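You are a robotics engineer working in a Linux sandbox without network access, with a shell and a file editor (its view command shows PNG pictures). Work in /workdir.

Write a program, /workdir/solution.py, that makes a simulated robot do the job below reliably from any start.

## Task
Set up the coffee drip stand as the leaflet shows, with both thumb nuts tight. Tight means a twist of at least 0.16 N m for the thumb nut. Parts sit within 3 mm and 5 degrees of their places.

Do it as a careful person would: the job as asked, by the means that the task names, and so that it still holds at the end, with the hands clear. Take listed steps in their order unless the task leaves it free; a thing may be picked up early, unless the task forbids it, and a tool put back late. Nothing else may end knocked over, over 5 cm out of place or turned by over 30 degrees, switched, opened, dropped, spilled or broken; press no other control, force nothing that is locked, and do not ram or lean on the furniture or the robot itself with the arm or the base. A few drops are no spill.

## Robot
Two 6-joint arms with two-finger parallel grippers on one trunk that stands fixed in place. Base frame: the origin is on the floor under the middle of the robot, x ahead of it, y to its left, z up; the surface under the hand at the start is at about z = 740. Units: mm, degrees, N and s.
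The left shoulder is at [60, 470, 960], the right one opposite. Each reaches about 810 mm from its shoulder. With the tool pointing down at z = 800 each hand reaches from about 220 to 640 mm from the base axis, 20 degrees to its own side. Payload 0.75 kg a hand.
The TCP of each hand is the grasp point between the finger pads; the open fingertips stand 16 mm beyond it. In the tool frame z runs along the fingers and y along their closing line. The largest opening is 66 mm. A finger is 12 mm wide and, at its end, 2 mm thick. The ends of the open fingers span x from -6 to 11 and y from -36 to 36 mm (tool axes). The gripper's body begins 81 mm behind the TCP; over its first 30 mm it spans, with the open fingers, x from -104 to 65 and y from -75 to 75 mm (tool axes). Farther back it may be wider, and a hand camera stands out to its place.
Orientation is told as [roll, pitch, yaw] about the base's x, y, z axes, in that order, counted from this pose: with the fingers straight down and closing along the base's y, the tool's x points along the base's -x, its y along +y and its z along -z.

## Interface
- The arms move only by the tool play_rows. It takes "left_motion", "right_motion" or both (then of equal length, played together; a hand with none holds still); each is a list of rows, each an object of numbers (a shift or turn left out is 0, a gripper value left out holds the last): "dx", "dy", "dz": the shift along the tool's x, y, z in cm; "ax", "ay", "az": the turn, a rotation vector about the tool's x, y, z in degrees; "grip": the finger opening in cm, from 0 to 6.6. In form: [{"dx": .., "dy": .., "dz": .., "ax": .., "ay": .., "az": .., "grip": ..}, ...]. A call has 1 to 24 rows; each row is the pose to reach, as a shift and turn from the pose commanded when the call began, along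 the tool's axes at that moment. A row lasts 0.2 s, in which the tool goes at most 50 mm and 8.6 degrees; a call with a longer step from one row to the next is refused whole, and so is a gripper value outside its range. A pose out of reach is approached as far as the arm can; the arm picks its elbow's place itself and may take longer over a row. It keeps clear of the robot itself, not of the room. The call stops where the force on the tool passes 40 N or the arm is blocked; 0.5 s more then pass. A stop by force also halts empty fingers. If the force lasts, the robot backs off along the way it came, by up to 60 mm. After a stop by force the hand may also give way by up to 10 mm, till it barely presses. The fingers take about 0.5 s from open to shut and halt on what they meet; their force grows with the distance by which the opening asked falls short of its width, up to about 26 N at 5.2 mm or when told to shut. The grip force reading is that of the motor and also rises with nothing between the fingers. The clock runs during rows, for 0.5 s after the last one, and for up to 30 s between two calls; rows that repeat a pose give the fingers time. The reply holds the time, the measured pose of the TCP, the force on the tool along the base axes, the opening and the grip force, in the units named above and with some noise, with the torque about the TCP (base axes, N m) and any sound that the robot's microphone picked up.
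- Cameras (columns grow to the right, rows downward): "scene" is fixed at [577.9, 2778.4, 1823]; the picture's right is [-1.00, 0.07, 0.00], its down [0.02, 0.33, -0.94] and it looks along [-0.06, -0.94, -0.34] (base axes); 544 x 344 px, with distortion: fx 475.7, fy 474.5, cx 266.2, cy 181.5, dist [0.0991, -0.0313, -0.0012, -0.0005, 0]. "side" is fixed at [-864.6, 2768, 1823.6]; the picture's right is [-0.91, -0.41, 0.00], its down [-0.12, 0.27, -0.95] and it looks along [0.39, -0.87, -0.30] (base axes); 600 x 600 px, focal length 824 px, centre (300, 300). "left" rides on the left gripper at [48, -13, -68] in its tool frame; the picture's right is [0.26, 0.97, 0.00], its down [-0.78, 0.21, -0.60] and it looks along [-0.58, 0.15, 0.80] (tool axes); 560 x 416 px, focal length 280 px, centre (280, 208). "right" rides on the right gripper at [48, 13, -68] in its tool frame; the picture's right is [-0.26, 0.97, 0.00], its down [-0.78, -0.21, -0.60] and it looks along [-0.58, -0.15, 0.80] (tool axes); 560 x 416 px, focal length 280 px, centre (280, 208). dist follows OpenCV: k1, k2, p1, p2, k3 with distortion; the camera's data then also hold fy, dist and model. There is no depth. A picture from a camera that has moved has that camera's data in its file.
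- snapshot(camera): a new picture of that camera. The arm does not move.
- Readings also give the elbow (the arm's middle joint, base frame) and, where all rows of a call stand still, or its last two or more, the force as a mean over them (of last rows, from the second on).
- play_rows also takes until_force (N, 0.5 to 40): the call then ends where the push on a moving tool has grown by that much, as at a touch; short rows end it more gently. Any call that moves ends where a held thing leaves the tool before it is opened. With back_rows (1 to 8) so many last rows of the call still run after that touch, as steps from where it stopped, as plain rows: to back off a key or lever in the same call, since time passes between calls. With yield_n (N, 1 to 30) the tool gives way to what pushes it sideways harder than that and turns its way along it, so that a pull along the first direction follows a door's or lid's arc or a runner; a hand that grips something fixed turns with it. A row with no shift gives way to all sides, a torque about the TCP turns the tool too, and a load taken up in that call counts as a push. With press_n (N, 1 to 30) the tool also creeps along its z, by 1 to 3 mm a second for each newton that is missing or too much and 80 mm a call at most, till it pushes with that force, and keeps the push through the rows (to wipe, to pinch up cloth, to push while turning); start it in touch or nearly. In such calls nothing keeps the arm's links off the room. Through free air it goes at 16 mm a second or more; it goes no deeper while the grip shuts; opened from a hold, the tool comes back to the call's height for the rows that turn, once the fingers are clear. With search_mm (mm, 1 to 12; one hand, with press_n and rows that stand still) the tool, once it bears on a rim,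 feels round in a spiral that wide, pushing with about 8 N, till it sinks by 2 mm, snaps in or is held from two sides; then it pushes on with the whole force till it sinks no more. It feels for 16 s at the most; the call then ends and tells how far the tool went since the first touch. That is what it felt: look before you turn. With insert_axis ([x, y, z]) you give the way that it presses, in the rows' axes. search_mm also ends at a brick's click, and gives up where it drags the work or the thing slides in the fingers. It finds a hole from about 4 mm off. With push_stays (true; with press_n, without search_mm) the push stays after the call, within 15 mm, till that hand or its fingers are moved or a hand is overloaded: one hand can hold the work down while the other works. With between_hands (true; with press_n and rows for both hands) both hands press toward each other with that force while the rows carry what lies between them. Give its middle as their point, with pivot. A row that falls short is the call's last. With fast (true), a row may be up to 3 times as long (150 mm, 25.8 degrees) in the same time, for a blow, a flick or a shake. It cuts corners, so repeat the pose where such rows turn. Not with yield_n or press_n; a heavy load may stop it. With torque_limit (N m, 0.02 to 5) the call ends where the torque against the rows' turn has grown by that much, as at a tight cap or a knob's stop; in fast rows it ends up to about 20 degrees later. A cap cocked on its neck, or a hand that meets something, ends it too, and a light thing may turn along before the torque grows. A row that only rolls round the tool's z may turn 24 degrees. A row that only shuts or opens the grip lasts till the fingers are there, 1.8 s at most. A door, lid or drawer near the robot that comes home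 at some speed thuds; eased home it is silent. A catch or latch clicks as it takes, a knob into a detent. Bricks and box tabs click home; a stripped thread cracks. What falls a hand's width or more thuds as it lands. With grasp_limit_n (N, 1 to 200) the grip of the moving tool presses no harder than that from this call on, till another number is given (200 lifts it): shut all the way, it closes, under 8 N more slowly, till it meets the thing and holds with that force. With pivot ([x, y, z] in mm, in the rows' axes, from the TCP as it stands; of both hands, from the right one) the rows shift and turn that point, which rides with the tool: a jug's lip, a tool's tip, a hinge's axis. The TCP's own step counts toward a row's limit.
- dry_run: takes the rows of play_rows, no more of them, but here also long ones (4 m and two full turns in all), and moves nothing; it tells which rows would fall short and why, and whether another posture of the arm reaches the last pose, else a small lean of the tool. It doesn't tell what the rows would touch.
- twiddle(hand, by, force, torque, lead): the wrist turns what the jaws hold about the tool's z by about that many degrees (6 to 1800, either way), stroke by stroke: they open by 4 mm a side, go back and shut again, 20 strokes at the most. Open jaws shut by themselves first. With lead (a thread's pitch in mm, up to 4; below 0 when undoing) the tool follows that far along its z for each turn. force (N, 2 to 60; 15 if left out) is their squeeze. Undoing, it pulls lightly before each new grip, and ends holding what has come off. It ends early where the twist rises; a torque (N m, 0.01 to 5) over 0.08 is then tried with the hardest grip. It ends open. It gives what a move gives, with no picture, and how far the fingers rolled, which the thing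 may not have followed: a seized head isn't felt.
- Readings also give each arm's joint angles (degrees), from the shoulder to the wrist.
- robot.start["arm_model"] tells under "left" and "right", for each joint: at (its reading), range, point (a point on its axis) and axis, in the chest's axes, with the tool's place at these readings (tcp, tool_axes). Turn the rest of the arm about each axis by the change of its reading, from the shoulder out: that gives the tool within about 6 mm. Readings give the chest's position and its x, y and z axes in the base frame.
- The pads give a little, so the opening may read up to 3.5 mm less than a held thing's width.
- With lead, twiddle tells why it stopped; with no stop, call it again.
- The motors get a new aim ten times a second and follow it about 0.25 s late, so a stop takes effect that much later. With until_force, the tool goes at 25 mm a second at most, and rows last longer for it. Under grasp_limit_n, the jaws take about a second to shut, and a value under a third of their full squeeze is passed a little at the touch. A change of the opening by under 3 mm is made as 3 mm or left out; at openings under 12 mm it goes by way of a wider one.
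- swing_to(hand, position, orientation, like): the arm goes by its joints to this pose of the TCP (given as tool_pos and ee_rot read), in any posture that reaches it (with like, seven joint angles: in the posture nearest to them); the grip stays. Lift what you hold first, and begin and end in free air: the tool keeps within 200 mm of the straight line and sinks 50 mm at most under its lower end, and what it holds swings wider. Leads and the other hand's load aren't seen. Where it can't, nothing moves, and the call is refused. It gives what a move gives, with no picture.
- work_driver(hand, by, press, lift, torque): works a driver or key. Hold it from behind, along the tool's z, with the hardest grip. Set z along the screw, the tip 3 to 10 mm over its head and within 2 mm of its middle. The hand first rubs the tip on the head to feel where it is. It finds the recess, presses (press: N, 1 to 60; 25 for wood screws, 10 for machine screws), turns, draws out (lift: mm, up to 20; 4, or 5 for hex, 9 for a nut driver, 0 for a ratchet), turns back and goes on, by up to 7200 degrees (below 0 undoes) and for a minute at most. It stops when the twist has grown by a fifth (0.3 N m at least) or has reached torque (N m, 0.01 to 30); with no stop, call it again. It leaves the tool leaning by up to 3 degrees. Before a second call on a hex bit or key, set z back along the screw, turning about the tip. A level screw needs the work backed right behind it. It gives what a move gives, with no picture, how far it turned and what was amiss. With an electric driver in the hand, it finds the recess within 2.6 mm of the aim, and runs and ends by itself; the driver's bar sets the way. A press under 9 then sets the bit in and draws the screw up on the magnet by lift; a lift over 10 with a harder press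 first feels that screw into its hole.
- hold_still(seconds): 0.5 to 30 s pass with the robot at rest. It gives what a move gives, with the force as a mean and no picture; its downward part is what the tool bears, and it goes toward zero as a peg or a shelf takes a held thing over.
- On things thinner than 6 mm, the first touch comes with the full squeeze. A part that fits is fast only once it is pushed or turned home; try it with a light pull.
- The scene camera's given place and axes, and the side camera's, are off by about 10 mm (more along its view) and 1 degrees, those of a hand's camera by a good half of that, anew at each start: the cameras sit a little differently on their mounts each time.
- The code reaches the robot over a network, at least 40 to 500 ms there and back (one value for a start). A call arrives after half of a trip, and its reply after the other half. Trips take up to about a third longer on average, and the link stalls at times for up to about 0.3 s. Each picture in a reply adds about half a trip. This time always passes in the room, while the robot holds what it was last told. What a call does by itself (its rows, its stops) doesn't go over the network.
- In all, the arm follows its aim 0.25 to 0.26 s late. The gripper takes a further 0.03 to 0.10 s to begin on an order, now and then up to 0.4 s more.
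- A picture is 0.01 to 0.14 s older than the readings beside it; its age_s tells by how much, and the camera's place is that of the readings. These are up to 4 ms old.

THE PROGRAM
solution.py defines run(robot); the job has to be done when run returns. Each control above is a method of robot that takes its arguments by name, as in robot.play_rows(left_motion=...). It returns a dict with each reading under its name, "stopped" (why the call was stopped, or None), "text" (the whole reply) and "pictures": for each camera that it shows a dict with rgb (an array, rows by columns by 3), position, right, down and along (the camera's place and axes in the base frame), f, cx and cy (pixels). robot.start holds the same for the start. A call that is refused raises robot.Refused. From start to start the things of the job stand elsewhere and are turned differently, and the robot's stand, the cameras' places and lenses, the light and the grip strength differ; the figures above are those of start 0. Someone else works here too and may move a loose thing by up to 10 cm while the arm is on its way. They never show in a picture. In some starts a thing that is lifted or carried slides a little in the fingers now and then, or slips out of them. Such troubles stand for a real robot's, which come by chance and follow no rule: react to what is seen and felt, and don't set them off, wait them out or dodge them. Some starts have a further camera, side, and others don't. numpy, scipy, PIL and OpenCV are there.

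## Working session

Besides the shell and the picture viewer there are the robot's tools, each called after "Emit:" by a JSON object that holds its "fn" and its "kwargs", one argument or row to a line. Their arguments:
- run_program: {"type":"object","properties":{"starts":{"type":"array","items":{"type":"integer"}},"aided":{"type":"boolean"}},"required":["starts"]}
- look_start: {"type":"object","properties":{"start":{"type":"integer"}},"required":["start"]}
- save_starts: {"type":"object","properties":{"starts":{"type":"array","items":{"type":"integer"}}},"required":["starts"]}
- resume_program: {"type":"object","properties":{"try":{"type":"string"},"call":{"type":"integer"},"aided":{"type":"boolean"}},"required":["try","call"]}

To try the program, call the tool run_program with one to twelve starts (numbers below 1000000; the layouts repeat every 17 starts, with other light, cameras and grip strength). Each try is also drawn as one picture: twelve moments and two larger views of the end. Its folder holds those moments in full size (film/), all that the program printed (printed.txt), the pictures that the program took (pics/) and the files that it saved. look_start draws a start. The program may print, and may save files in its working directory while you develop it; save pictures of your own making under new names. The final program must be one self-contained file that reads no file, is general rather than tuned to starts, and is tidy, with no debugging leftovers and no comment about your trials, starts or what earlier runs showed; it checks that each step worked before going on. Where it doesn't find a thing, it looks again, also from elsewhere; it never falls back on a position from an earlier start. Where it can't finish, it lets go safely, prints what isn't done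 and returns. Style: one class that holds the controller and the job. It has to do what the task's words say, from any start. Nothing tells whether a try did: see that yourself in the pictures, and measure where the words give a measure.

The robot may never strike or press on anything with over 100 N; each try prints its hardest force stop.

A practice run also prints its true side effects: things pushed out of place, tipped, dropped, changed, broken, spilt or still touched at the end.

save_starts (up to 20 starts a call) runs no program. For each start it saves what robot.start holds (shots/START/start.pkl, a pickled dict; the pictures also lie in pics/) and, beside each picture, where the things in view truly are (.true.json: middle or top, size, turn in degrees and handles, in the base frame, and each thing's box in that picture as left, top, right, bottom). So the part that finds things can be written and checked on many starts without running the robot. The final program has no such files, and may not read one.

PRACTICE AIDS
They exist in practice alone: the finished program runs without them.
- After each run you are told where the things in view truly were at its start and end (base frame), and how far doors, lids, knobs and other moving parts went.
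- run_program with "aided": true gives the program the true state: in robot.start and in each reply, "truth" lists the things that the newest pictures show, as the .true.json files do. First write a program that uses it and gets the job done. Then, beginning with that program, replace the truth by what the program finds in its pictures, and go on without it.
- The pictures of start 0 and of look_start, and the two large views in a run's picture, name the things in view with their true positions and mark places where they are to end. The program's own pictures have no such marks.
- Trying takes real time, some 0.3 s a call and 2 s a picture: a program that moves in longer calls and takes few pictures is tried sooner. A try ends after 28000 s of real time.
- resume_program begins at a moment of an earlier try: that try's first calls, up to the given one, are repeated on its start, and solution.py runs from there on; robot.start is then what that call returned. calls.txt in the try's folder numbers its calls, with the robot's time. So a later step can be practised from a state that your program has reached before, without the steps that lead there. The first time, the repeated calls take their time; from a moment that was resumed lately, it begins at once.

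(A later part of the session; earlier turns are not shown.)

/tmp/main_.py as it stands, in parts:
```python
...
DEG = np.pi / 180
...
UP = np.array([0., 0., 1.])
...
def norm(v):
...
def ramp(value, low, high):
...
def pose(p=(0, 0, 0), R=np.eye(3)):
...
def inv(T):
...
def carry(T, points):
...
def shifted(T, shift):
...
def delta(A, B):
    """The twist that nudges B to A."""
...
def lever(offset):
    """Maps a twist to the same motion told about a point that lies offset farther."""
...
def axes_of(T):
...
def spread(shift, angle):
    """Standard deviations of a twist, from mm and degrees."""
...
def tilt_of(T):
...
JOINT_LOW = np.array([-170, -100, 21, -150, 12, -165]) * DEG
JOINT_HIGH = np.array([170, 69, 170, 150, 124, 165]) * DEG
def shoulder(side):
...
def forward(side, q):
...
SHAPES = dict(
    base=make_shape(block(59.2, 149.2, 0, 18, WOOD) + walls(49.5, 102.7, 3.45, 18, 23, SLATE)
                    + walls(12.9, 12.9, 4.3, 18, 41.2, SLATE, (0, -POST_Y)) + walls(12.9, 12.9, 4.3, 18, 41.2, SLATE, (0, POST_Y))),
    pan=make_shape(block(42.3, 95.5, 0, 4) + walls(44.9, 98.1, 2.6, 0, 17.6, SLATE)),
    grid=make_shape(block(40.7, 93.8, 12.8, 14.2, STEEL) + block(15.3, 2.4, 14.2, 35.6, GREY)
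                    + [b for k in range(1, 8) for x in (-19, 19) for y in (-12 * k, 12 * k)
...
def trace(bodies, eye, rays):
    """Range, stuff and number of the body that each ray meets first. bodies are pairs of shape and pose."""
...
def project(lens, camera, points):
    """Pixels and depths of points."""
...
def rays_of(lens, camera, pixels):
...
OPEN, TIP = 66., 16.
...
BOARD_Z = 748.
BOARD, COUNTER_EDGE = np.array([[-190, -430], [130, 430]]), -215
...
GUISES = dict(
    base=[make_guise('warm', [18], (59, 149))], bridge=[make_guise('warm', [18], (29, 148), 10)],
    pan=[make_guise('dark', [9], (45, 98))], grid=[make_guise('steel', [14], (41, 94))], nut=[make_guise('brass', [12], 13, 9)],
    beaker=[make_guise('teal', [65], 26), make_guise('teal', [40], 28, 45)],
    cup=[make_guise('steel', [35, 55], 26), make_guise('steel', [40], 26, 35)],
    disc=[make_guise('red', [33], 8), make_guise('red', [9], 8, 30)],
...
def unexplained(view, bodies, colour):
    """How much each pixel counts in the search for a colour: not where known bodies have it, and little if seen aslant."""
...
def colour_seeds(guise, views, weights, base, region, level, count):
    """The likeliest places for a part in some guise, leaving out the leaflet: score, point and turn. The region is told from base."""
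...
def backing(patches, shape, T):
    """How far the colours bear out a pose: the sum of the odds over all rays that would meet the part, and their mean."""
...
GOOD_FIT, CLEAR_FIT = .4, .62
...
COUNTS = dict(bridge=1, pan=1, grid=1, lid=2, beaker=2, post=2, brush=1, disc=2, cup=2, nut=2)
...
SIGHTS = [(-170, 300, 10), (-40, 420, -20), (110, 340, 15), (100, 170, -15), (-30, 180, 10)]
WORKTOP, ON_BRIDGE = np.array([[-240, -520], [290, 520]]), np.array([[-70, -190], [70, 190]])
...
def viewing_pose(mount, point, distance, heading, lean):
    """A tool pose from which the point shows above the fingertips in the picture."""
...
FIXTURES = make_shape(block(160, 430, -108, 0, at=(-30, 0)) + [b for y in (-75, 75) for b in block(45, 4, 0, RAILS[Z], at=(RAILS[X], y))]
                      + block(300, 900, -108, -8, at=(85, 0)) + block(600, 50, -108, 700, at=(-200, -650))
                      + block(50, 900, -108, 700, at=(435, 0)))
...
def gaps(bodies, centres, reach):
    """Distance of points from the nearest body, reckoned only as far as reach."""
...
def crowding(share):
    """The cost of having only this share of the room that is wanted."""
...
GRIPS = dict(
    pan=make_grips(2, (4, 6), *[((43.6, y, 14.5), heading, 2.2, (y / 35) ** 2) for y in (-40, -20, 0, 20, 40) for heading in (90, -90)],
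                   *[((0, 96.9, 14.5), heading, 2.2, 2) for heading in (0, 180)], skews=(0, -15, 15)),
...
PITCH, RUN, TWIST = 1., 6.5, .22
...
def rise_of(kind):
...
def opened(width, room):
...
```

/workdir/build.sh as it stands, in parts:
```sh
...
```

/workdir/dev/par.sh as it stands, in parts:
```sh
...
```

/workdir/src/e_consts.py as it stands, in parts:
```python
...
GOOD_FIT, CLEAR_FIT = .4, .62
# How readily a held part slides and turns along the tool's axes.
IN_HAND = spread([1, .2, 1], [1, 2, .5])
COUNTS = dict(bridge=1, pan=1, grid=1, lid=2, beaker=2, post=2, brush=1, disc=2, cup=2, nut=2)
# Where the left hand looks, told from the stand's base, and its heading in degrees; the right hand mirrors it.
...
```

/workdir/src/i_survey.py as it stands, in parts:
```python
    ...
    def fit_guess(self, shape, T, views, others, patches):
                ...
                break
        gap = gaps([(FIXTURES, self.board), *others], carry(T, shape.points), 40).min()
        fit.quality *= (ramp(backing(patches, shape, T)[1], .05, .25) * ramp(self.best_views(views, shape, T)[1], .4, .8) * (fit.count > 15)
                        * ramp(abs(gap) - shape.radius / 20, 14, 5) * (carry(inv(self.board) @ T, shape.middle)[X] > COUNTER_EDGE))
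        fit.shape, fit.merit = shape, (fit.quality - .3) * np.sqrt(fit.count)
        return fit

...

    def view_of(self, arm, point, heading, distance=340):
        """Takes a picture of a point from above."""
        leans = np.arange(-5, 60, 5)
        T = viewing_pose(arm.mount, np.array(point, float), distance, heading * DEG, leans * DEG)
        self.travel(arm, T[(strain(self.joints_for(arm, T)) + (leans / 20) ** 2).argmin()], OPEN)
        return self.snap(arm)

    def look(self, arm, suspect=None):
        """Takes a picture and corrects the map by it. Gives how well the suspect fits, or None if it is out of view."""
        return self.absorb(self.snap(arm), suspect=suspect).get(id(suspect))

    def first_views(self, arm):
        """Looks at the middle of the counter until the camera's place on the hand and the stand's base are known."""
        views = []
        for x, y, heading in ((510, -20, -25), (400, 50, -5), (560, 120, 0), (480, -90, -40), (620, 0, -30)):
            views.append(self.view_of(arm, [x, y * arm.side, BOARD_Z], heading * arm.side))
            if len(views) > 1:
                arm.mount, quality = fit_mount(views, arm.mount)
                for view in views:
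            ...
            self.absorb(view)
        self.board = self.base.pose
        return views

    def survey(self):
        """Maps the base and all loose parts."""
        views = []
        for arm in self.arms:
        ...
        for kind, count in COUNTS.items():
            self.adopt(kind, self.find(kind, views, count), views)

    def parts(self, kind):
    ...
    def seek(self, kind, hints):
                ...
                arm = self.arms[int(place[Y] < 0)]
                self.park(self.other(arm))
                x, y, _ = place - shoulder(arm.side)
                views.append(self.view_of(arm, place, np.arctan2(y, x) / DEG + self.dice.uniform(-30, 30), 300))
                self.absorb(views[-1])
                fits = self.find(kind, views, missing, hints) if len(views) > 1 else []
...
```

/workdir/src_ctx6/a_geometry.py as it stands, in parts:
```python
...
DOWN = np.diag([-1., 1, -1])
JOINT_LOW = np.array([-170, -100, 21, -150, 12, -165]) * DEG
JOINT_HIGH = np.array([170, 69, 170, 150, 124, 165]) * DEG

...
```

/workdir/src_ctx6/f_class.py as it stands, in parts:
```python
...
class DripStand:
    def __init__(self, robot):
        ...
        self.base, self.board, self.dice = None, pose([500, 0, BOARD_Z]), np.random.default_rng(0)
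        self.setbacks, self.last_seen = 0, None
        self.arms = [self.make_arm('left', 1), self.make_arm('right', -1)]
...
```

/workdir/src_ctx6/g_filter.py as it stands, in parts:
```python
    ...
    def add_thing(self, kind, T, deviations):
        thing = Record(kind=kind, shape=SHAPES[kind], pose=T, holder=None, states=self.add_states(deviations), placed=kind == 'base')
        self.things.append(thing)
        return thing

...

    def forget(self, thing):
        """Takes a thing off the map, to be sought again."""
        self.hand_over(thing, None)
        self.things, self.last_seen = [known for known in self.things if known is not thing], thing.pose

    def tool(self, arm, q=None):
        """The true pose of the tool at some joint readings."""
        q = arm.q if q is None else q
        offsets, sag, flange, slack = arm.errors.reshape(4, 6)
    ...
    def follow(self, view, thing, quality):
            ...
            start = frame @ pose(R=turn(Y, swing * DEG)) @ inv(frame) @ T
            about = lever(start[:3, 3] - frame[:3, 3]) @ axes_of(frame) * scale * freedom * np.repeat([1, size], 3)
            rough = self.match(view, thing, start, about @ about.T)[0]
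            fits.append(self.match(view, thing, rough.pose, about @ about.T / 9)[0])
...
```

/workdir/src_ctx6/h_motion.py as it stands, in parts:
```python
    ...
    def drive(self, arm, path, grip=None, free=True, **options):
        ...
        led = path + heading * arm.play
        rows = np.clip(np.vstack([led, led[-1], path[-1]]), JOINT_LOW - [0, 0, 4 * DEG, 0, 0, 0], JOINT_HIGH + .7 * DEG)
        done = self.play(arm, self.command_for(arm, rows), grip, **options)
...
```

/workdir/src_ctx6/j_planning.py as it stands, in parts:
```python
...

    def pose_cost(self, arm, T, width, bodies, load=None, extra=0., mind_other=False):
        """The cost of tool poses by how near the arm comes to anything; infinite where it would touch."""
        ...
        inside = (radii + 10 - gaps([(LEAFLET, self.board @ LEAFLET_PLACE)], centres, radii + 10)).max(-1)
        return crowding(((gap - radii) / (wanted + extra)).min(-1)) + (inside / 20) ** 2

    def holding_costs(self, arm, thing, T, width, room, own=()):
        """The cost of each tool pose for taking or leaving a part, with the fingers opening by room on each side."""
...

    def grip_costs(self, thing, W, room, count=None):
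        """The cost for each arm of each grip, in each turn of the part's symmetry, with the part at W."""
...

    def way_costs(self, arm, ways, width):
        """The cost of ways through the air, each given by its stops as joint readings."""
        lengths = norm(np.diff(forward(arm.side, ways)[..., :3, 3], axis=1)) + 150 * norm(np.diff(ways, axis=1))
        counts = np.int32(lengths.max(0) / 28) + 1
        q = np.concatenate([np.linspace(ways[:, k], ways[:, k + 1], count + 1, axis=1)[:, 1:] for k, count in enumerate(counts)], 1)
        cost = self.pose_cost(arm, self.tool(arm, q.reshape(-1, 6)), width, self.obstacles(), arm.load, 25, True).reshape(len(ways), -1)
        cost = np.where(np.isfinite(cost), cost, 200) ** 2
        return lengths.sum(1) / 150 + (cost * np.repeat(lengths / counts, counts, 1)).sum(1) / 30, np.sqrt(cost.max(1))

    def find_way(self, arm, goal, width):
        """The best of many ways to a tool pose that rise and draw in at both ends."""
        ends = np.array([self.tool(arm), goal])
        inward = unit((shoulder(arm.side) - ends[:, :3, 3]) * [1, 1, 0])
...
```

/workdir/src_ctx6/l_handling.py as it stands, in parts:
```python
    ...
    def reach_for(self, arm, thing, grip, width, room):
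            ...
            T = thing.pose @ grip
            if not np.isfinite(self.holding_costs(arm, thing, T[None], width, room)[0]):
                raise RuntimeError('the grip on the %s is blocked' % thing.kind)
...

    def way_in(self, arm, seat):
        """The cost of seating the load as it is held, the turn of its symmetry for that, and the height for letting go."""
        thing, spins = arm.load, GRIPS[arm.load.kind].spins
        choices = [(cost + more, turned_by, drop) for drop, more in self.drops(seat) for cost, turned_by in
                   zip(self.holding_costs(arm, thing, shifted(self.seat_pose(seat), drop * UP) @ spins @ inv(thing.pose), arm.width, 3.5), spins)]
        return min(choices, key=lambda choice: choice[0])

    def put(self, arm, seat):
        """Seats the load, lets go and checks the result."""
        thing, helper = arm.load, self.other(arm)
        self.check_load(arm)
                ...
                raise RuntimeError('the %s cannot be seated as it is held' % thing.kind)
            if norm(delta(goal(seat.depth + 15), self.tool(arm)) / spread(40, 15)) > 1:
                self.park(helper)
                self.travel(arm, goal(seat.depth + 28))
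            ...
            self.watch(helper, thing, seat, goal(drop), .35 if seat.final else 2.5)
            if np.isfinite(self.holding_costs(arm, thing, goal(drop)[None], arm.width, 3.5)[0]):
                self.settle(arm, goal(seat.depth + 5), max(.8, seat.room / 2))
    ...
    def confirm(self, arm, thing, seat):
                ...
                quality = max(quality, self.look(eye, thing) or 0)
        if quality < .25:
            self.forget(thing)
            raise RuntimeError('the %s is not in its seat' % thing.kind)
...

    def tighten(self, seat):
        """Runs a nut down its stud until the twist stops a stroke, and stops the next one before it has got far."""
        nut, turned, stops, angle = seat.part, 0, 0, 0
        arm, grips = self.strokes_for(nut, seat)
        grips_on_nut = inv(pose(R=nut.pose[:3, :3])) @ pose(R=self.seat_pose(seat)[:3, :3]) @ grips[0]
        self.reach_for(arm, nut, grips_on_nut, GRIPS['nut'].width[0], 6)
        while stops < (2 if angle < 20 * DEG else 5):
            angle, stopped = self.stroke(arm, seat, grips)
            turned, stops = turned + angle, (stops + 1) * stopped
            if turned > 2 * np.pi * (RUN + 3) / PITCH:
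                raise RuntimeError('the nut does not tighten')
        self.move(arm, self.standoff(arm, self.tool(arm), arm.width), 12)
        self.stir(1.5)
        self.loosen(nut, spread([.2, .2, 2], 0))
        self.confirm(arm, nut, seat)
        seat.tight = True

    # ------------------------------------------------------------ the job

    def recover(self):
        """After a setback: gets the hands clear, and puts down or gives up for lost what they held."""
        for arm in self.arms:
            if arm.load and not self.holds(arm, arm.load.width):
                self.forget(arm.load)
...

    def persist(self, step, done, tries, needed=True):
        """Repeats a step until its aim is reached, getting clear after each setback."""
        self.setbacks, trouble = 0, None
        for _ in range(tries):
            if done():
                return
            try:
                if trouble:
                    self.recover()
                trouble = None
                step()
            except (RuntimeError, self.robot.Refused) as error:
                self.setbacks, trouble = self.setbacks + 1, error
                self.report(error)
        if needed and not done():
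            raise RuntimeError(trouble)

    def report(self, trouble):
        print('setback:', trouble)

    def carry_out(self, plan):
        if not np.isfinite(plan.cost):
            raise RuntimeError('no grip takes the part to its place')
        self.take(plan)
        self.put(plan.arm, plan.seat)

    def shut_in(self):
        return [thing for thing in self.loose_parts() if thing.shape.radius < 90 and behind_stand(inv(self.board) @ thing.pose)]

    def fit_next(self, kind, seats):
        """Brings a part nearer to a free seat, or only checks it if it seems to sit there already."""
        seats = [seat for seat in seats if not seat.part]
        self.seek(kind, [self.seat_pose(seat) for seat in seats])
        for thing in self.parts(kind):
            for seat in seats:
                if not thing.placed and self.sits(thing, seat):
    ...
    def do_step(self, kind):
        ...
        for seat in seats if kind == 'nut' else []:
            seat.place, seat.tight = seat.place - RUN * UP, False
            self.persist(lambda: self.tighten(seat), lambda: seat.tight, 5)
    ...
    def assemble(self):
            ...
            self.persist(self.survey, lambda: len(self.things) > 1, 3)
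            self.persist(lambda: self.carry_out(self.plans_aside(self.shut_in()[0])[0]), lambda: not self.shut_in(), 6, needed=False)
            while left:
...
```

```bash
cd /workdir && grep -E 'STROKE|SETBACK|TAKE nut|STATE|FAILED' runs/019_start57/log.txt | awk '/STATE nut/{f=1} f' | cut -c1-100 | awk '{ if ($3=="STROKE" && $5=="(False,)") {n++; a=a" "$4} else { if (n) print "   free:",a; n=0; a=""; print } }' | head -40; grep -B3 -A3 'out of reach' runs/019_start55/log.txt | head -30 | cut -c1-200
```

```text
 393   812 STATE nut
 393   812 TAKE nut left  cost 4.4 at [497.6 154.4 747.1] tilt 0 grip [ 0.6  0.  10.6] lean 8 headin
 414   856 TAKE nut left  cost 0.6 at [416.7 149.5 748.1] tilt 60 grip [ 0.7 -0.2 10.8] lean 31 head
 445   910 TAKE nut right  cost 0.3 at [451.1   9.8 747.9] tilt 0 grip [ 0.   0.7 10.7] lean 22 head
   free:  90.0 90.0 90.0 90.0 90.0 90.0 90.0 90.0 89.0 90.0 90.0 90.0 90.0 90.0 90.0 90.0 90.0 90.0 90.0 90.0 90.0 90.0 90.0 90.0 90.0
 607  1278   STROKE 29.0 (True,) [-0.  -0.2  0.3]
   free:  90.0
 617  1300   STROKE 35.0 (True,) [-0.  -0.2  0. ]
   free:  90.0
 629  1324   STROKE 23.0 (True,) [-0.  -0.2  0. ]
   free:  90.0
 642  1350   STROKE 34.0 (True,) [-0.  -0.2  0. ]
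 648  1360   STROKE 36.0 (True,) [-0.  -0.2  0. ]
 655  1372   STROKE 33.0 (True,) [-0.  -0.2  0. ]
 663  1386   STROKE 35.0 (True,) [-0.  -0.2  0. ]
   free:  90.0
 674  1409   STROKE 39.0 (True,) [-0.  -0.2  0. ]
 680  1420   STROKE 40.0 (True,) [-0.  -0.2  0. ]
 687  1432   STROKE 42.0 (True,) [-0.  -0.2  0. ]
 696  1448   STROKE 42.0 (True,) [-0.  -0.2  0. ]
 703  1459 SETBACK RuntimeError('the left arm was stopped: stopped in row 5 (left hand): the held th
 721  1487   STROKE 24.0 (True,) [ 0.2 -0.4  0.7]
 727  1496   STROKE 20.0 (True,) [ 0.2 -0.4  0.7]
 734  1508   STROKE 24.0 (True,) [ 0.2 -0.4  0.6]
 740  1517   STROKE 23.0 (True,) [ 0.2 -0.4  0.5]
   free:  90.0 89.0
 755  1554   STROKE 46.0 (True,) [ 0.2 -0.4  0. ]
 762  1566   STROKE 34.0 (True,) [ 0.2 -0.4  0. ]
 766  1574 SETBACK RuntimeError('the left arm was stopped: stopped in row 13 (left hand): the held t
 780  1599 SETBACK RuntimeError('the fingers missed the nut')
 793  1617 SETBACK RuntimeError('the fingers missed the nut')
 804  1632 SETBACK RuntimeError('the fingers missed the nut')
 804  1632 FAILED nut the fingers missed the nut
 810  1643 STATE cup
 911  1848 STATE disc
 982  1984 STATE lid
1058  2131 STATE brush
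1099  2225 STATE end
 321   620   plan cpu 6.6
 321   620 TAKE nut left  cost 11.1 at [325.7 300.3 754.4] tilt 91 grip [-1.4  0.4 12.4] lean 34 heading -179
 324   641   STOP None | t: 640.7 left_tool_pos: [285.9, 302.8, 811.5] left_ee_rot: [-18.8, 30.5, 176.7] left_ft_force: [3.5, -6.2, 1.3] left_ft_
 325   642 SETBACK RuntimeError('the left arm was stopped: out of reach')
 326   643   grip 52 -> 51.9 f0.0 moved [ 0.4 -0.7  0.8]
 327   644   grip 66 -> 65.9 f0.0 moved [ 0.  0. -0.]
 327   644   plan cpu 6.7
 327   644 TAKE nut left  cost 11.2 at [325.7 300.3 754.4] tilt 91 grip [-1.4  0.4 12.4] lean 34 heading -179
 330   653   look l ?nut:0.75 
 331   654   STOP None | t: 654.1 left_tool_pos: [286.5, 301.9, 813.3] left_ee_rot: [-19.8, 30.1, 174.1] left_ft_force: [-1.0, 0.2, 1.0] left_ft_
 332   655 SETBACK RuntimeError('the left arm was stopped: out of reach')
 333   656   grip 52 -> 51.9 f0.1 moved [ 0.5 -0.1  0.1]
 334   657   grip 66 -> 65.9 f0.1 moved [ 0.   0.  -0.1]
 334   657   plan cpu 6.2
 334   657 TAKE nut left  cost 10.5 at [326.6 299.3 754.9] tilt 91 grip [ 0.7 -0.2 11.2] lean 34 heading -180
 335   665   STOP None | t: 664.9 left_tool_pos: [289.7, 300.8, 815.3] left_ee_rot: [-19.3, 30.6, 174.4] left_ft_force: [-0.8, 0.8, 1.7] left_ft_
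 336   666 SETBACK RuntimeError('the left arm was stopped: out of reach')
 337   667   grip 52 -> 51.9 f0.2 moved [ 0.6 -0.3  0.3]
 338   668   grip 66 -> 65.9 f0.1 moved [ 0.1  0.  -0. ]
 338   668   plan cpu 6.1
 338   668 TAKE nut left  cost 10.4 at [326.6 299.3 754.9] tilt 91 grip [ 0.7 -0.2 11.2] lean 34 heading -180
 339   676   STOP None | t: 675.6 left_tool_pos: [290.1, 300.5, 815.6] left_ee_rot: [-19.1, 30.6, 174.6] left_ft_force: [-1.1, 2.6, 1.3] left_ft_
 340   676 SETBACK RuntimeError('the left arm was stopped: out of reach')
 341   678   grip 52 -> 51.9 f0.0 moved [ 0.  -1.   0.4]
 342   678   grip 66 -> 65.9 f0.0 moved [-0.  0.  0.]
 342   678   plan cpu 6.2
 342   678 TAKE nut left  cost 10.5 at [326.6 299.3 754.9] tilt 91 grip [ 0.7 -0.2 11.2] lean 34 heading -180
 343   686   STOP None | t: 686.2 left_tool_pos: [291.9, 298.1, 817.0] left_ee_rot: [-18.5, 31.4, 175.3] left_ft_force: [0.9, -0.4, 2.3] left_ft_
 344   687 SETBACK RuntimeError('the left arm was stopped: out of reach')
 345   688   grip 52 -> 51.9 f0.0 moved [ 0.1 -0.1  0.1]
```

```bash
cd /workdir && cat > /tmp/q.py <<'E'
exec(open('/workdir/dev/lib.py').read())
from collections import defaultdict
for run in sorted(glob.glob('runs/019_*')):
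    D=pickle.load(open(run+'/trace.pkl','rb')); seq=defaultdict(list)
    for s in D['shots']:
        base=s['things'][0][1] if s['things'] else None
        for kind,T,q in s['things']:
            if q is None or kind in('base','holder','stand') or T[2,3]>760: continue
            m=carry(T,SHAPES[kind].middle); d=norm(m-s['camera'][:3,3])
            px,dep=project(LENS,s['camera'],m[None]); inside=60<px[0,0]<500 and 30<px[0,1]<300
            if d<330 and inside: seq[kind,tuple(np.int32(T[:2,3]//12))].append((s['call'],q))
    out=[]
    for k,v in seq.items():
        bad=[(c,round(q,2)) for c,q in v if q<.25]
        if bad: out.append(f'{k[0]}{len(bad)}/{len(v)}:'+','.join(f'{c}={q}' for c,q in bad[:3]))
    print(run[-2:],sum(map(len,seq.values())),*out)
E
python3 /tmp/q.py
```

```text
51 76
52 113 bridge1/12:193=0.23 cup5/14:87=0.09,97=0.16,124=0.0 lid1/11:744=0.0 cup1/1:744=0.05
53 79 nut1/7:337=0.21
55 79
57 107 cup1/7:814=0.21
59 151 post4/4:222=0.21,256=0.19,290=0.14
60 123
61 103 beaker1/4:146=0.0 post1/1:264=0.13
62 85 beaker1/4:61=0.15 bridge6/8:115=0.09,128=0.06,156=0.13
63 87 cup1/4:75=0.12 cup1/12:387=0.2 post5/5:142=0.17,145=0.1,153=0.21
66 94 beaker4/4:49=0.15,57=0.14,65=0.23 beaker1/4:245=0.0 post1/1:332=0.05 post1/1:396=0.03
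67 78
```

```bash
cd /workdir && cat > /tmp/e1.py <<'E'
exec(open('/workdir/dev/ed.py').read())
# ---- limits
sub("JOINT_HIGH = np.array([170, 69, 170, 150, 124, 165]) * DEG","JOINT_HIGH = np.array([170, 69.7, 139, 150, 124.7, 165]) * DEG")
sub("rows = np.clip(np.vstack([led, led[-1], path[-1]]), JOINT_LOW - [0, 0, 4 * DEG, 0, 0, 0], JOINT_HIGH + .7 * DEG)",
    "rows = np.clip(np.vstack([led, led[-1], path[-1]]), JOINT_LOW - [0, 0, 4 * DEG, 0, 0, 0], JOINT_HIGH + [0, 0, 4 * DEG, 0, 0, 0])")
redef('strain','''
def strain(q, margin=.7 * DEG):
    """How awkward a posture is: 0 when easy, infinite within a margin of the joints' limits."""
    stooped, straight, folded = 4 * (q[..., 1] - 63 * DEG), 45 * DEG - q[..., 2], 2 * (q[..., 2] - 125 * DEG)
    flat, rolled, twisted = 35 * DEG - q[..., 4], np.abs(q[..., 3]) - 60 * DEG, (np.abs(q[..., 5]) - 100 * DEG) / 3
    cost = sum((np.maximum(excess, 0) / (15 * DEG)) ** 2 for excess in (stooped, straight, folded, flat, rolled, twisted))
    return np.where(((q > JOINT_LOW + margin) & (q < JOINT_HIGH - margin)).all(-1), cost, np.inf)
''')
sub("JOINT_LOW = np.array([-170, -100, 21, -150, 12, -165]) * DEG","JOINT_LOW = np.array([-170, -100, 20.3, -150, 11.3, -165]) * DEG")
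# ---- state
sub("self.setbacks, self.last_seen = 0, None","self.setbacks, self.lost, self.tried, self.shunned = 0, {}, None, []")
sub("""        thing = Record(kind=kind, shape=SHAPES[kind], pose=T, holder=None, states=self.add_states(deviations), placed=kind == 'base')
""","""        thing = Record(kind=kind, shape=SHAPES[kind], pose=T, holder=None, states=self.add_states(deviations),
                       placed=kind == 'base', misfits=0)
""")
redef('forget','''
    def forget(self, thing):
        """Takes a thing off the map. It is to be sought again, first where it would have come down."""
        self.hand_over(thing, None)
        self.things = [known for known in self.things if known is not thing]
        sunk = shifted(thing.pose, np.outer(np.arange(0, 400, 2.), -UP))
        self.lost[thing.kind] = sunk[np.argmax(gaps(self.obstacles(), carry(sunk, thing.shape.points[::4]), 2).min(1) < 1)]
''')
sub("""            about = lever(start[:3, 3] - frame[:3, 3]) @ axes_of(frame) * scale * freedom * np.repeat([1, size], 3)
""","""            grown = np.where(PINCHED & bool(thing.holder), 1, scale) * np.repeat([1, size], 3)
            about = lever(start[:3, 3] - frame[:3, 3]) @ axes_of(frame) * grown * freedom
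""")
sub("""# How readily a held part slides and turns along the tool's axes.
IN_HAND = spread([1, .2, 1], [1, 2, .5])
""","""# How readily a held part slides and turns along the tool's axes, and which of these motions the pads bar.
IN_HAND, PINCHED = spread([1, .2, 1], [1, 2, .5]), np.array([False, True] * 3)
""")
# ---- finder
sub("""        gap = gaps([(FIXTURES, self.board), *others], carry(T, shape.points), 40).min()
        fit.quality *= (ramp(backing(patches, shape, T)[1], .05, .25) * ramp(self.best_views(views, shape, T)[1], .4, .8) * (fit.count > 15)
                        * ramp(abs(gap) - shape.radius / 20, 14, 5) * (carry(inv(self.board) @ T, shape.middle)[X] > COUNTER_EDGE))
""","""        fit.quality *= ramp(backing(patches, shape, T)[1], .05, .25) * (fit.count > 15)
        if self.base:
            gap = abs(gaps([(FIXTURES, self.board), *others], carry(T, shape.points), 40).min()) - shape.radius / 20
            on_counter = carry(inv(self.board) @ T, shape.middle)[X] > COUNTER_EDGE
            fit.quality *= ramp(self.best_views(views, shape, T)[1], .4, .8) * ramp(gap, 14, 5) * on_counter
""")
redef('find','''
    def find(self, kind, views, count=1, hints=(), least=GOOD_FIT):
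        """Fits of parts of a kind that the views show and the map lacks, best first. Hints are poses to try as well."""
        shape, known, fits, found = SHAPES[kind], self.bodies(), [], []
        weights = [unexplained(view, known, GUISES[kind][0].colour) for view in views]
        levels = [(WORKTOP, BOARD_Z)] + [(ON_BRIDGE, bridge.pose[Z, 3] + 12) for bridge in self.parts('bridge') if bridge.placed]
        for region, level in levels:
            for guise in GUISES[kind]:
                for score, point, yaw in colour_seeds(guise, views, weights, self.board[:2, 3], region, level, count + 3):
                    clear = [(fit.shape, fit.pose) for fit in fits if fit.quality > CLEAR_FIT]
                    if score > .1 and len(clear) < count:
                        fits.append(self.fit_best(self.guesses_at(kind, guise.key, point, yaw), views, known + clear))
        fits += [self.fit_best([(shape, [T])], views, known) for T in hints]
        for fit in sorted((fit for fit in fits if fit.quality > least), key=lambda fit: -fit.quality):
            taken = [other.pose for other in found + self.parts(kind)]
            if all(norm((fit.pose - T)[:3] @ [*shape.middle, 1]) > 1.4 * shape.high[X] for T in taken):
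                found.append(fit)
        return found[:count]
''')
redef('view_of','''
    def view_of(self, arm, point, heading, distance=340):
        """Takes a picture of a point from above, as nearly along a heading and from a distance as there is room for."""
        lean, aside, farther = np.reshape(np.meshgrid(range(-5, 60, 5), range(-60, 61, 20), (0, 40, 80, 130)), (3, -1))
        T = viewing_pose(arm.mount, np.array(point, float), distance + farther, (heading + aside) * DEG, lean * DEG)
        cost = strain(self.joints_for(arm, T)) + self.pose_cost(arm, T, OPEN, self.obstacles(), extra=20)
        self.travel(arm, T[(cost + (lean / 20) ** 2 + (aside / 10) ** 2 + farther / 15).argmin()], OPEN)
        return self.snap(arm)

    def glance(self, place, aside, distance):
        """Takes a picture of a place with the nearer hand, and corrects the map by it."""
        arm = self.arms[int(place[Y] < 0)]
        self.park(self.other(arm))
        x, y, _ = place - shoulder(arm.side)
        view = self.view_of(arm, place, np.arctan2(y, x) / DEG + aside + self.dice.uniform(-20, 20), distance)
        self.absorb(view)
        return view
''')
redef('look','''
    def look(self, arm, suspect=None):
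        """Takes a picture and corrects the map by it. Gives how well the suspect fits, or None if it is out of view."""
        view = self.snap(arm)
        fits = self.absorb(view, suspect=suspect)
        for thing in self.loose_parts():
            if id(thing) in fits and not thing.holder and self.prominence(view, thing) > .06:
                thing.misfits = (thing.misfits + 1) * (fits[id(thing)] < .25)
        return fits.get(id(suspect))
''')
sub("""            self.adopt(kind, self.find(kind, views, count), views)
""","""            self.adopt(kind, self.find(kind, views, count), views)
""")
redef('seek','''
    def examine(self, kind, T):
        """Looks at a likely part closely from several sides, and adds it to the map if it is there."""
        shape = SHAPES[kind]
        views = [self.glance(carry(T, shape.middle), aside, 160 + 1.5 * shape.radius) for aside in (-40, 0, 40)]
        self.adopt(kind, self.find(kind, views, 1, [T]), views)

    def seek(self, kind, hints=()):
        """Looks for the parts of a kind that the map lacks: where one was last, then all over the counter."""
        places, views = [carry(self.board, np.array([x, y * side, 0])) for side in (1, -1) for x, y, _ in [*SIGHTS, (-120, 40, 0)]], []
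        if kind in self.lost:
            near, hints = carry(self.lost[kind], SHAPES[kind].middle), [self.lost[kind], *hints]
            places = [near, near, *sorted(places, key=lambda place: norm(place - near))]
        for place in places:
            if self.missing(kind):
                views.append(self.glance(place, 0, 300))
                for fit in self.find(kind, views[-3:], self.missing(kind), hints, .3):
                    self.examine(kind, fit.pose)
        self.lost.pop(kind, None)

    def missing(self, kind):
        return COUNTS[kind] - len(self.parts(kind))

    def review(self):
        """Finds again what has been lost, and what the pictures no longer show where the map has it."""
        for kind in list(self.lost):
            self.seek(kind)
        for thing in self.loose_parts():
            if thing.misfits > 1:
                self.forget(thing)
                self.seek(thing.kind)
''')
sub("""        self.board = self.base.pose
        for kind, count in COUNTS.items():
            self.adopt(kind, self.find(kind, views, count), views)
""","""        self.board = self.base.pose
        for kind in COUNTS:
            self.adopt(kind, self.find(kind, views, self.missing(kind)), views)
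        for thing in self.loose_parts():
            thing.misfits = 2 * (tilt_of(thing.pose) > 25 * DEG)
""")
sub('''        """Maps the base and all loose parts."""''','''        """Maps the base and all loose parts. Those that lean far are marked for a closer look."""''')
# ---- planning
sub("def pose_cost(self, arm, T, width, bodies, load=None, extra=0., mind_other=False):","def pose_cost(self, arm, T, width, bodies, load=None, extra=0., mind_other=False, spare=0.):")
sub("return crowding(((gap - radii) / (wanted + extra)).min(-1)) + (inside / 20) ** 2","return crowding(((gap - radii + spare) / (wanted + extra)).min(-1)) + (inside / 20) ** 2")
redef('holding_costs','''
    def holding_costs(self, arm, thing, T, width, room, own=(), chosen=False):
        """The cost of each tool pose for taking or leaving a part, with the fingers opening by room on each side.

        Margins shrink for a pose that has been chosen already, and after setbacks. Poses that failed cost more."""
        cost, fit = np.full(T.shape[:-2], np.inf), T[..., Z, Z] < .4
        if fit.any():
            stations = T[fit], shifted(T[fit], rise_of(thing.kind) * UP), backed(T[fit], 50)
            cost[fit] = np.max([strain(self.joints_for(arm, at), (not chosen) * .7 * DEG) for at in stations], 0)
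        for failed in self.shunned:
            cost += 2 * ramp(norm(norm((T - failed) * [60, 60, 60, 1])), 40, 0)
        width, worst, bodies = np.broadcast_to(width, cost.shape), np.zeros(cost.shape), self.obstacles(thing)
        spare = .4 * min(self.setbacks, 4) + 1.5 * chosen
        for way, opening, more in [(way, opened(width, room), own) for way in (0, 12, 25, 50)] + [(0, width + 2, ())]:
            fit = np.isfinite(cost + worst)
            if fit.any():
                worst[fit] = np.maximum(worst[fit], self.pose_cost(arm, backed(T[fit], way), opening[fit], [*bodies, *more], spare=spare))
        return cost + worst
''')
redef('way_costs','''
    def way_costs(self, arm, ways, width):
        """The cost of ways through the air, each given by its stops as joint readings. A load is kept low and over the counter."""
        lengths = norm(np.diff(forward(arm.side, ways)[..., :3, 3], axis=1)) + 150 * norm(np.diff(ways, axis=1))
        counts = np.int32(lengths.max(0) / 28) + 1
        q = np.concatenate([np.linspace(ways[:, k], ways[:, k + 1], count + 1, axis=1)[:, 1:] for k, count in enumerate(counts)], 1)
        T = self.tool(arm, q.reshape(-1, 6))
        near = np.minimum(self.pose_cost(arm, T, width, self.obstacles(), arm.load, 25, True), 200).reshape(len(ways), -1)
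        x, _, z = carry(inv(self.board), T[:, :3, 3]).T
        risk = bool(arm.load) * (z / 600 + 2 * ramp(x, COUNTER_EDGE + 50, COUNTER_EDGE)).reshape(near.shape)
        return ((.2 + near ** 2 + risk) * np.repeat(lengths / counts, counts, 1)).sum(1) / 30, near.max(1)
''')
# ---- handling
sub("""        self.park(self.other(arm))
        self.travel(arm, self.standoff(arm, thing.pose @ grip, opened(width, room)), opened(width, room))
""","""        self.park(self.other(arm))
        self.tried = thing.pose @ grip
        self.travel(arm, self.standoff(arm, self.tried, opened(width, room)), opened(width, room))
""")
sub("if not np.isfinite(self.holding_costs(arm, thing, T[None], width, room)[0]):","if self.blocked(arm, thing, T, width, room):")
sub("if np.isfinite(self.holding_costs(arm, thing, goal(drop)[None], arm.width, 3.5)[0]):","if not self.blocked(arm, thing, goal(drop), arm.width, 3.5):")
sub('''    def grip_costs(self''','''    def blocked(self, arm, thing, T, width, room):
        return np.isinf(self.holding_costs(arm, thing, T[None], width, room, chosen=True)[0])

    def grip_costs(self''')
redef('way_in','''
    def way_in(self, arm, seat):
        """The cost of seating the load as it is held, the turn of its symmetry for that, and the height for letting go."""
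        thing, spins, choices = arm.load, GRIPS[arm.load.kind].spins, []
        for drop, more in self.drops(seat):
            T = shifted(self.seat_pose(seat), drop * UP) @ spins @ inv(thing.pose)
            costs = np.minimum(self.holding_costs(arm, thing, T, arm.width, 3.5), self.holding_costs(arm, thing, T, arm.width, 3.5, chosen=True) + 12)
            choices += [(cost + more, turned_by, drop) for cost, turned_by in zip(costs, spins)]
        return min(choices, key=lambda choice: choice[0])
''')
sub("""            if norm(delta(goal(seat.depth + 15), self.tool(arm)) / spread(40, 15)) > 1:
""","""            self.tried = goal(drop)
            if norm(delta(goal(seat.depth + 15), self.tool(arm)) / spread(40, 15)) > 1:
""")
redef('tighten','''
    def tighten(self, seat):
        """Runs a nut down its stud until the twist has stopped several strokes. An early stop counts double."""
        nut, turned = seat.part, 0
        arm, grips = self.strokes_for(nut, seat)
        grip = inv(pose(R=nut.pose[:3, :3])) @ pose(R=self.seat_pose(seat)[:3, :3]) @ grips[0]
        self.reach_for(arm, nut, grip, GRIPS['nut'].width[0], 6)
        while seat.stops < 2.5:
            angle, stopped = self.stroke(arm, seat, grips[:9] if seat.stops else grips)
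            seat.stops = seat.stops + 1 + (angle < 20 * DEG) if stopped else max(seat.stops - .25, 0)
            turned += angle
            if turned > 2 * np.pi * (RUN + 3) / PITCH:
                raise RuntimeError('the nut does not tighten')
        self.move(arm, self.standoff(arm, self.tool(arm), arm.width), 12)
        self.stir(2)
        self.loosen(nut, spread([.2, .2, 2], 0))
        self.confirm(arm, nut, seat)
        seat.tight = True
''')
sub("seat.place, seat.tight = seat.place - RUN * UP, False","seat.place, seat.stops, seat.tight = seat.place - RUN * UP, 0, False")
sub("""        if quality < .25:
            self.forget(thing)""","""        if quality < .25 and not thing.placed:
            self.forget(thing)""")
sub('''        """After a setback: gets the hands clear, and puts down or gives up for lost what they held."""
''','''        """After a setback: gets the hands clear, and puts down or gives up for lost what they held."""
        self.stir(2.5)
''')
redef('persist','''
    def persist(self, step, done, tries, needed=True):
        """Repeats a step until its aim is reached, getting clear after each setback."""
        self.setbacks, self.shunned, trouble = 0, [], None
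        for _ in range(tries):
            if done():
                return
            try:
                if trouble:
                    self.recover()
                trouble = None
                step()
            except (RuntimeError, self.robot.Refused) as error:
                self.setbacks, trouble = self.setbacks + 1, error
                self.shunned += [] if self.tried is None else [self.tried]
                self.report(error)
            self.tried = None
        if needed and not done():
            raise RuntimeError(trouble or 'too many moves were needed')
''')
redef('carry_out','''
    def carry_out(self, plan):
        if np.isinf(plan.cost):
            self.forget(plan.thing)
            raise RuntimeError('no grip takes the %s to its place' % plan.thing.kind)
        self.take(plan)
        self.put(plan.arm, plan.seat)
''')
sub("""        seats = [seat for seat in seats if not seat.part]
        self.seek(kind, [self.seat_pose(seat) for seat in seats])
""","""        seats = [seat for seat in seats if not seat.part]
        self.seek(kind, [self.seat_pose(seat) for seat in seats])
        self.review()
""")
sub('''    def fit_next(self''','''    def prepare(self):
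        """Completes the map, and brings forward a part that the stand would shut in."""
        self.review()
        for kind in COUNTS:
            self.seek(kind)
        for thing in self.shut_in()[:1]:
            self.carry_out(self.plans_aside(thing)[0])

    def prepared(self):
        return not (self.shut_in() or any(map(self.missing, COUNTS)) or any(thing.misfits > 1 for thing in self.loose_parts()))

    def fit_next(self''')
sub("self.persist(lambda: self.carry_out(self.plans_aside(self.shut_in()[0])[0]), lambda: not self.shut_in(), 6, needed=False)","self.persist(self.prepare, self.prepared, 7, needed=False)")
E
python3 /tmp/e1.py && ./build.sh && dev/par.sh dev/t3.py 019_start51 019_start52 019_start53 019_start59 019_start60 019_start61 019_start67 019_start57
```

```text
1885 solution.py
51 21s h21 base:0.91 base:0.90 bri:0.65 pan:0.95 gri:0.72 lid:0.83 lid:0.83 bea:0.73 bea:0.68 pos:0.76 pos:0.71 bru:0.79 dis:0.81 dis:0.70 cup:0.63 cup:0.58 nut:0.84 nut:0.81
53 28s h21 base:0.75 base:0.73 bri:0.69 pan:0.96 gri:0.63 lid:0.82 lid:0.82 bea:0.66 bea:0.66 pos:0.76 pos:0.70 bru:0.76 dis:0.75 dis:0.68 cup:0.62 cup:0.58 nut:0.86 nut:0.66[[0. 1. 1.] t169/11]
60 14s h21 base:0.84 base:0.84 bri:0.71 pan:0.95 gri:0.75[[ 1. -2. -8.] t2/3] lid:0.89 lid:0.83 bea:0.73 bea:0.68 pos:0.77 pos:0.71 bru:0.79 dis:0.78 dis:0.70 cup:0.64 cup:0.62 nut:0.81 nut:0.65
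67 16s h21 base:0.78 base:0.76 bri:0.75 pan:0.96 gri:0.73 lid:0.86 lid:0.82 bea:0.72 bea:0.70 pos:0.79 pos:0.75 bru:0.81 dis:0.75 dis:0.74 cup:0.65 cup:0.62 nut:0.85 nut:0.55[[-2.  0.  1.] t12/46]
52 16s h21 base:0.78 base:0.74 bri:0.68 pan:0.86 gri:0.63 lid:0.91 lid:0.77 bea:0.68 bea:0.62 pos:0.75 pos:0.72 bru:0.82 dis:0.83 dis:0.80 cup:0.65 cup:0.64 nut:0.84 nut:0.62[[-1. -0.  1.] t174/11]
59 49s h21 base:0.84 NOBASE MISSING pan bri:0.54 gri:0.51 lid:0.89 lid:0.80 bea:0.63 bea:0.59 pos:0.60 pos:0.58 bru:0.77 dis:0.76 dis:0.76 cup:0.57 cup:0.53 nut:0.79 nut:0.60
61 32s h21 base:0.83 base:0.84 bri:0.56 pan:0.98 gri:0.64 lid:0.87 lid:0.82 bea:0.68 bea:0.62 pos:0.70 pos:0.64 bru:0.69 dis:0.81 dis:0.77 cup:0.61 cup:0.59 nut:0.82 nut:0.66
57 32s h21 base:0.70 base:0.70 bri:0.70 pan:0.95 gri:0.75 lid:0.67 lid:0.63 bea:0.74 bea:0.68 pos:0.77 pos:0.74 bru:0.70 dis:0.77 dis:0.69 cup:0.53 cup:0.50 nut:0.82 nut:0.51[[-6.  1.  3.] t118/59]
```

```bash
cd /workdir && cat > /tmp/d1.py <<'E'
exec(open('/workdir/dev/lib.py').read())
run,kind=sys.argv[1:3]
j,V,L=survey_of(run)
print([ (l['centre'],l['tilt'],l['yaw']) for l in L if l['kind']==kind], j.base.pose[:3,3])
for k,n in COUNTS.items():
    if k==kind: break
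    j.adopt(k,j.find(k,V,n),V)
fg=j.fit_guess
def g(shape,T,views,others,patches):
    f=fg(shape,T,views,others,patches); gap=gaps([(FIXTURES,j.board),*others],carry(f.pose,shape.points),40).min()
    print('  ',T[:3,3],f'{tilt_of(T)/DEG:.0f} ->',f.pose[:3,3],f'tilt {tilt_of(f.pose)/DEG:.0f} q{f.quality:.2f} n{f.count:.0f} back',np.round(backing(patches,shape,f.pose),2),f'gap {gap:.1f} cover {j.best_views(views,shape,f.pose)[1]:.2f}',[v.call for v in views]); g.v=views; return f
j.fit_guess=g
fb=j.fit_best
def b(groups,views,others):
    print('seed',groups[0][1][0][:3,3]); return fb(groups,views,others)
j.fit_best=b
F=j.find(kind,V,COUNTS[kind]); T=j.adopt(kind,F,V)
for t in T: print(t.pose[:3,3],tilt_of(t.pose)/DEG)
c=[l['centre'] for l in L if l['kind']==kind][0]
sheet([overlay(j,v) for v in j.best_views(V,SHAPES[kind],pose(c))[0]],3,sys.argv[3])
E
python3 /tmp/d1.py 019_start59 pan a; python3 /tmp/d1.py 019_start60 grid b
```

```text
[([605.0, 306.0, 757.0], 0, 60.0)] [510.92 -32.38 748.01]
seed [604.92 309.62 748.01]
   [604.92 309.62 748.01] 0 -> [604.49 310.44 746.52] tilt 1 q0.38 n223 back [172.76   0.14] gap -2.3 cover 2.91 [20, 14, 11]
   [611.09 310.65 739.32] 4 -> [604.5  310.6  746.56] tilt 2 q0.36 n262 back [170.3    0.14] gap -3.2 cover 2.91 [20, 14, 11]
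seed [632.92 357.62 748.01]
seed [578.92 261.62 748.01]
seed [ 586.92 -326.38  748.01]
[([601.0, -443.0, 762.0], 3, -76.0)] [513.54 -29.41 748.01]
seed [ 607.54 -437.41  735.22]
   [ 607.54 -437.41  735.22] 0 -> [ 607.3  -436.82  743.44] tilt 3 q0.75 n548 back [567.39   0.57] gap 7.7 cover 2.95 [36, 39, 33]
[ 608.58 -436.55  736.2 ] 2.207791311882668
```

View /workdir/v/a.png

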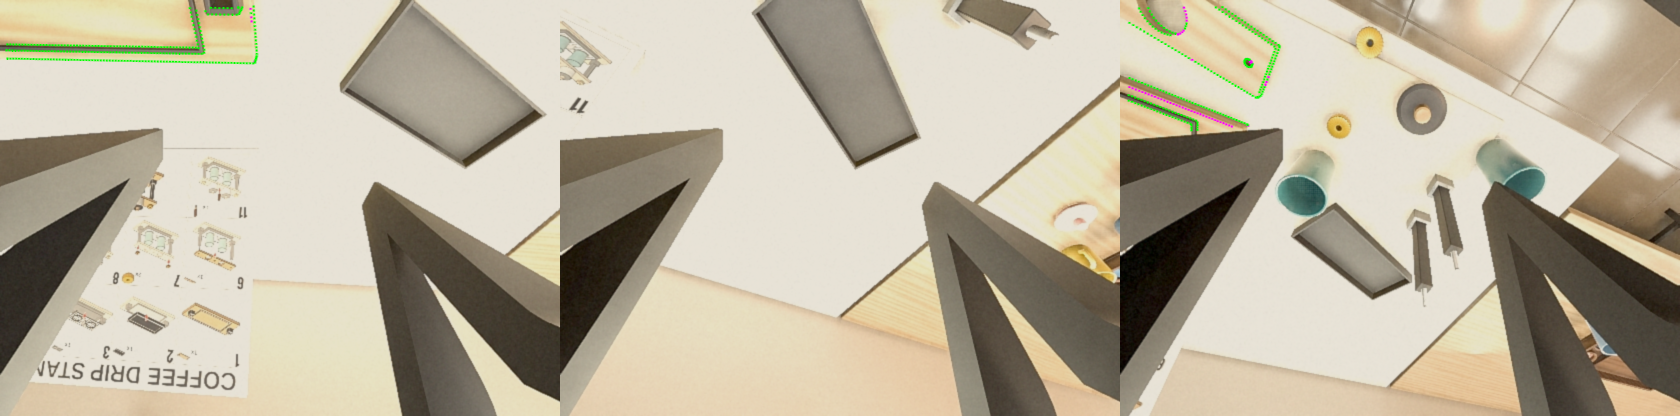

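```bash
cd /workdir && cat dev/show.py | head -30; grep -n -E 'TAKE grid|PUT grid|look r.*grid|look l.*grid' runs/019_start67/log.txt | cut -c1-120 | head
```

```text
"""usage: show.py run call [call...] [-k zoom] [-c x0,y0,x1,y1] [-raw]"""
exec(open('/workdir/dev/lib.py').read())
a=sys.argv[1:]; raw='-raw' in a; a=[x for x in a if x!='-raw']
def opt(n,d):
    if n in a: i=a.index(n); v=a[i+1]; del a[i:i+2]; return v
    return d
k=int(opt('-k',1)); box=[int(x) for x in opt('-c','0,0,560,416').split(',')]; cols=int(opt('-n',3))
run=glob.glob(f'/workdir/runs/{a[0]}*')[0]; S={s['call']:s for s in pickle.load(open(run+'/trace.pkl','rb'))['shots']}; ims=[]
RAW=pickle.load(open(run+'/trace.pkl','rb'))['raw']; C=[k+1 for k,r in enumerate(RAW) if r[0]=='snapshot']
PIC=dict(zip(C[::-1],sorted(glob.glob(run+'/pics/*.png'),key=lambda f:-int(os.path.basename(f).split('_')[0]))))
for c in map(int,a[1:]):
    f=PIC[c]; v=develop(np.array(Image.open(f).convert('RGB')))
    if c in S and not raw:
        s=S[c]; v.lens=Record(focal=s['lens'][0],centre=s["lens"][1],size=(416,560)); v.camera=s['camera']; v.free=finger_free(v.lens,s['mount'],s["width"])
        if s.get('other') is not None: cover_balls(v,v.camera,*s['other'][:2])
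        B=[(SHAPES[t[0]],t[1]) for t in s['things']]; im=overlay(Record(things=B,bodies=lambda:B),v,k=k)
    else: im=cv2.resize(shown(v.image),None,fx=k,fy=k,interpolation=cv2.INTER_CUBIC)
    im=np.ascontiguousarray(im[box[1]*k:box[3]*k,box[0]*k:box[2]*k]); cv2.putText(im,str(c),(4,14),0,.5,(255,0,0),2); ims.append(im)
sheet(ims,min(cols,len(ims)))
56:  80   152 TAKE grid right  cost 6.0 at [ 692.3 -353.   743.6] tilt 3 grip [ 2.   0.  24.5] lean 22 heading -0
57:  85   165   look r ?grid:0.78 
59:  88   169   look r ?grid:0.81 
62:  93   176 PUT grid right [421.9 -26.3 767.4] STAGED
63:  95   177   look r *grid:0.80 | hand grid [-0.1 -0.5 -0.1  0.2 -0.1 -0.1] | off [ 268.4 -326.7   -7.6] tilt 2.8 sd 0
65:  99   185   look r brid:0.62 *grid:0.77 | hand grid [-0.1 -0.5 -0.1  0.2 -0.1 -0.1] | off [-1.6 -0.3 13. ] tilt 0.2 
71: 102   191 TAKE grid left  cost 1.4 at [421.9 -24.4 767.5] tilt 0 grip [ 3.2  0.  25.5] lean 45 heading 0
72: 106   202   look l base:0.77 ?grid:0.79 
74: 109   206   look l base:0.77 ?grid:0.76 
77: 113   212 PUT grid left [563.7  19.3 769.9] 
```

```bash
cd /workdir && sed -n 62,90p runs/019_start67/log.txt | grep look | cut -c1-40; python3 dev/show.py 019_start67 99 106 85 -k 1 -raw; python3 - <<'E'
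from PIL import Image
a=Image.open('/workdir/v/a.png'); a.save('/workdir/v/b.png')
E
python3 dev/show.py 019_start59 129 131 133 136 138 -n 3
```

```text
  95   177   look r *grid:0.80 | hand gr
  99   185   look r brid:0.62 *grid:0.77
 106   202   look l base:0.77 ?grid:0.79
 109   206   look l base:0.77 ?grid:0.76
 115   213   look l base:0.72 pan:0.84 *
 119   218   look l pan:0.39 *grid:0.70 
 122   226   look r base:0.81 pan:0.54 *
 125   232   look r base:0.81 pan:0.49 *
 135   246   look l base:0.77 pan:0.94 ?Traceback (most recent call last):
  File "/workdir/dev/show.py", line 12, in <module>
    f=PIC[c]; v=develop(np.array(Image.open(f).convert('RGB')))
      ~~~^^^
KeyError: 131
```

View /workdir/v/b.png

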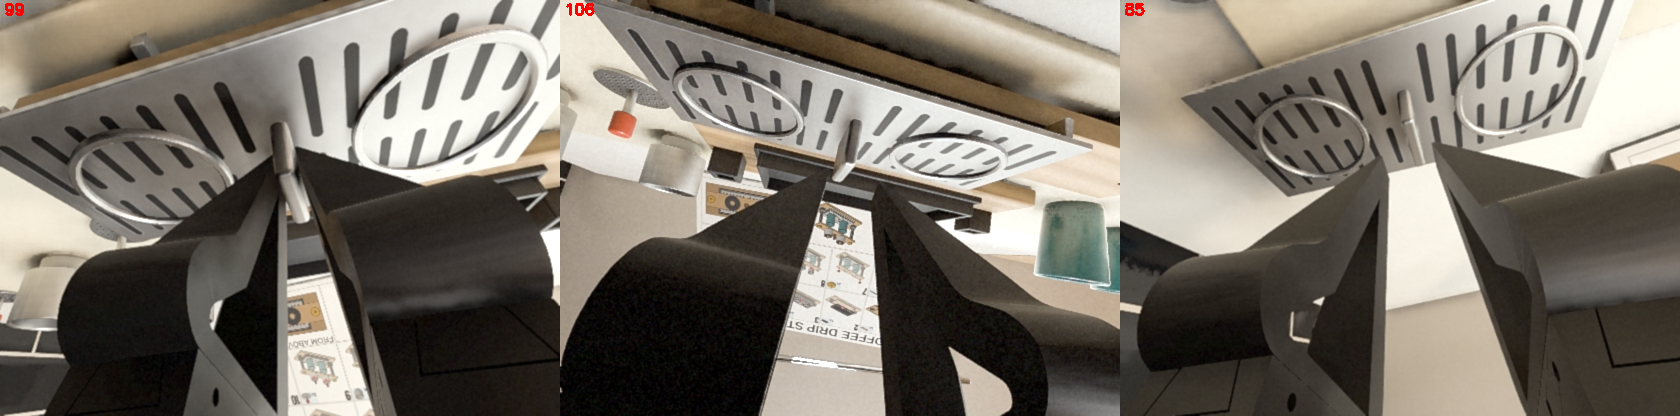

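```bash
cd /workdir && cat > /tmp/d2.py <<'E'
exec(open('/workdir/dev/lib.py').read())
RAW,PIC,S=recorded('019_start67')
ims=[]
for c,px in((106,[(507,119),(513,120),(510,133)]),(99,[(132,38),(146,33),(143,55)])):
    s=S[c]; v=shown_=shot_view(PIC[c],s); T=[t[1] for t in s['things'] if t[0]=='grid'][0]
    r=rays_of(v.lens,inv(T)@v.camera,np.array(px,float)); e=(inv(T)@v.camera)[:3,3]
    print(c,e,[ (e+d*(0-e[2])/d[2]) for d in r])
E
python3 /tmp/d2.py; grep -E 'look' runs/019_start59/log.txt | awk '$1>124 && $1<145' | cut -c1-40
```

```text
106 [-129.76  -18.82   75.21] [array([-36.69,  86.22,   0.  ]), array([-37.18,  88.71,   0.  ]), array([-28.61,  97.33,   0.  ])]
99 [-76.88   8.6   84.15] [array([-44.08, -32.81,   0.  ]), array([-44.16, -28.43,   0.  ]), array([-39.15, -32.96,   0.  ])]
 129   249   look r base:0.63 
 132   253   look r base:0.59 
 135   259   look r base:0.67 
 138   263   look r base:0.48 
 142   273   look l base:0.76 
```

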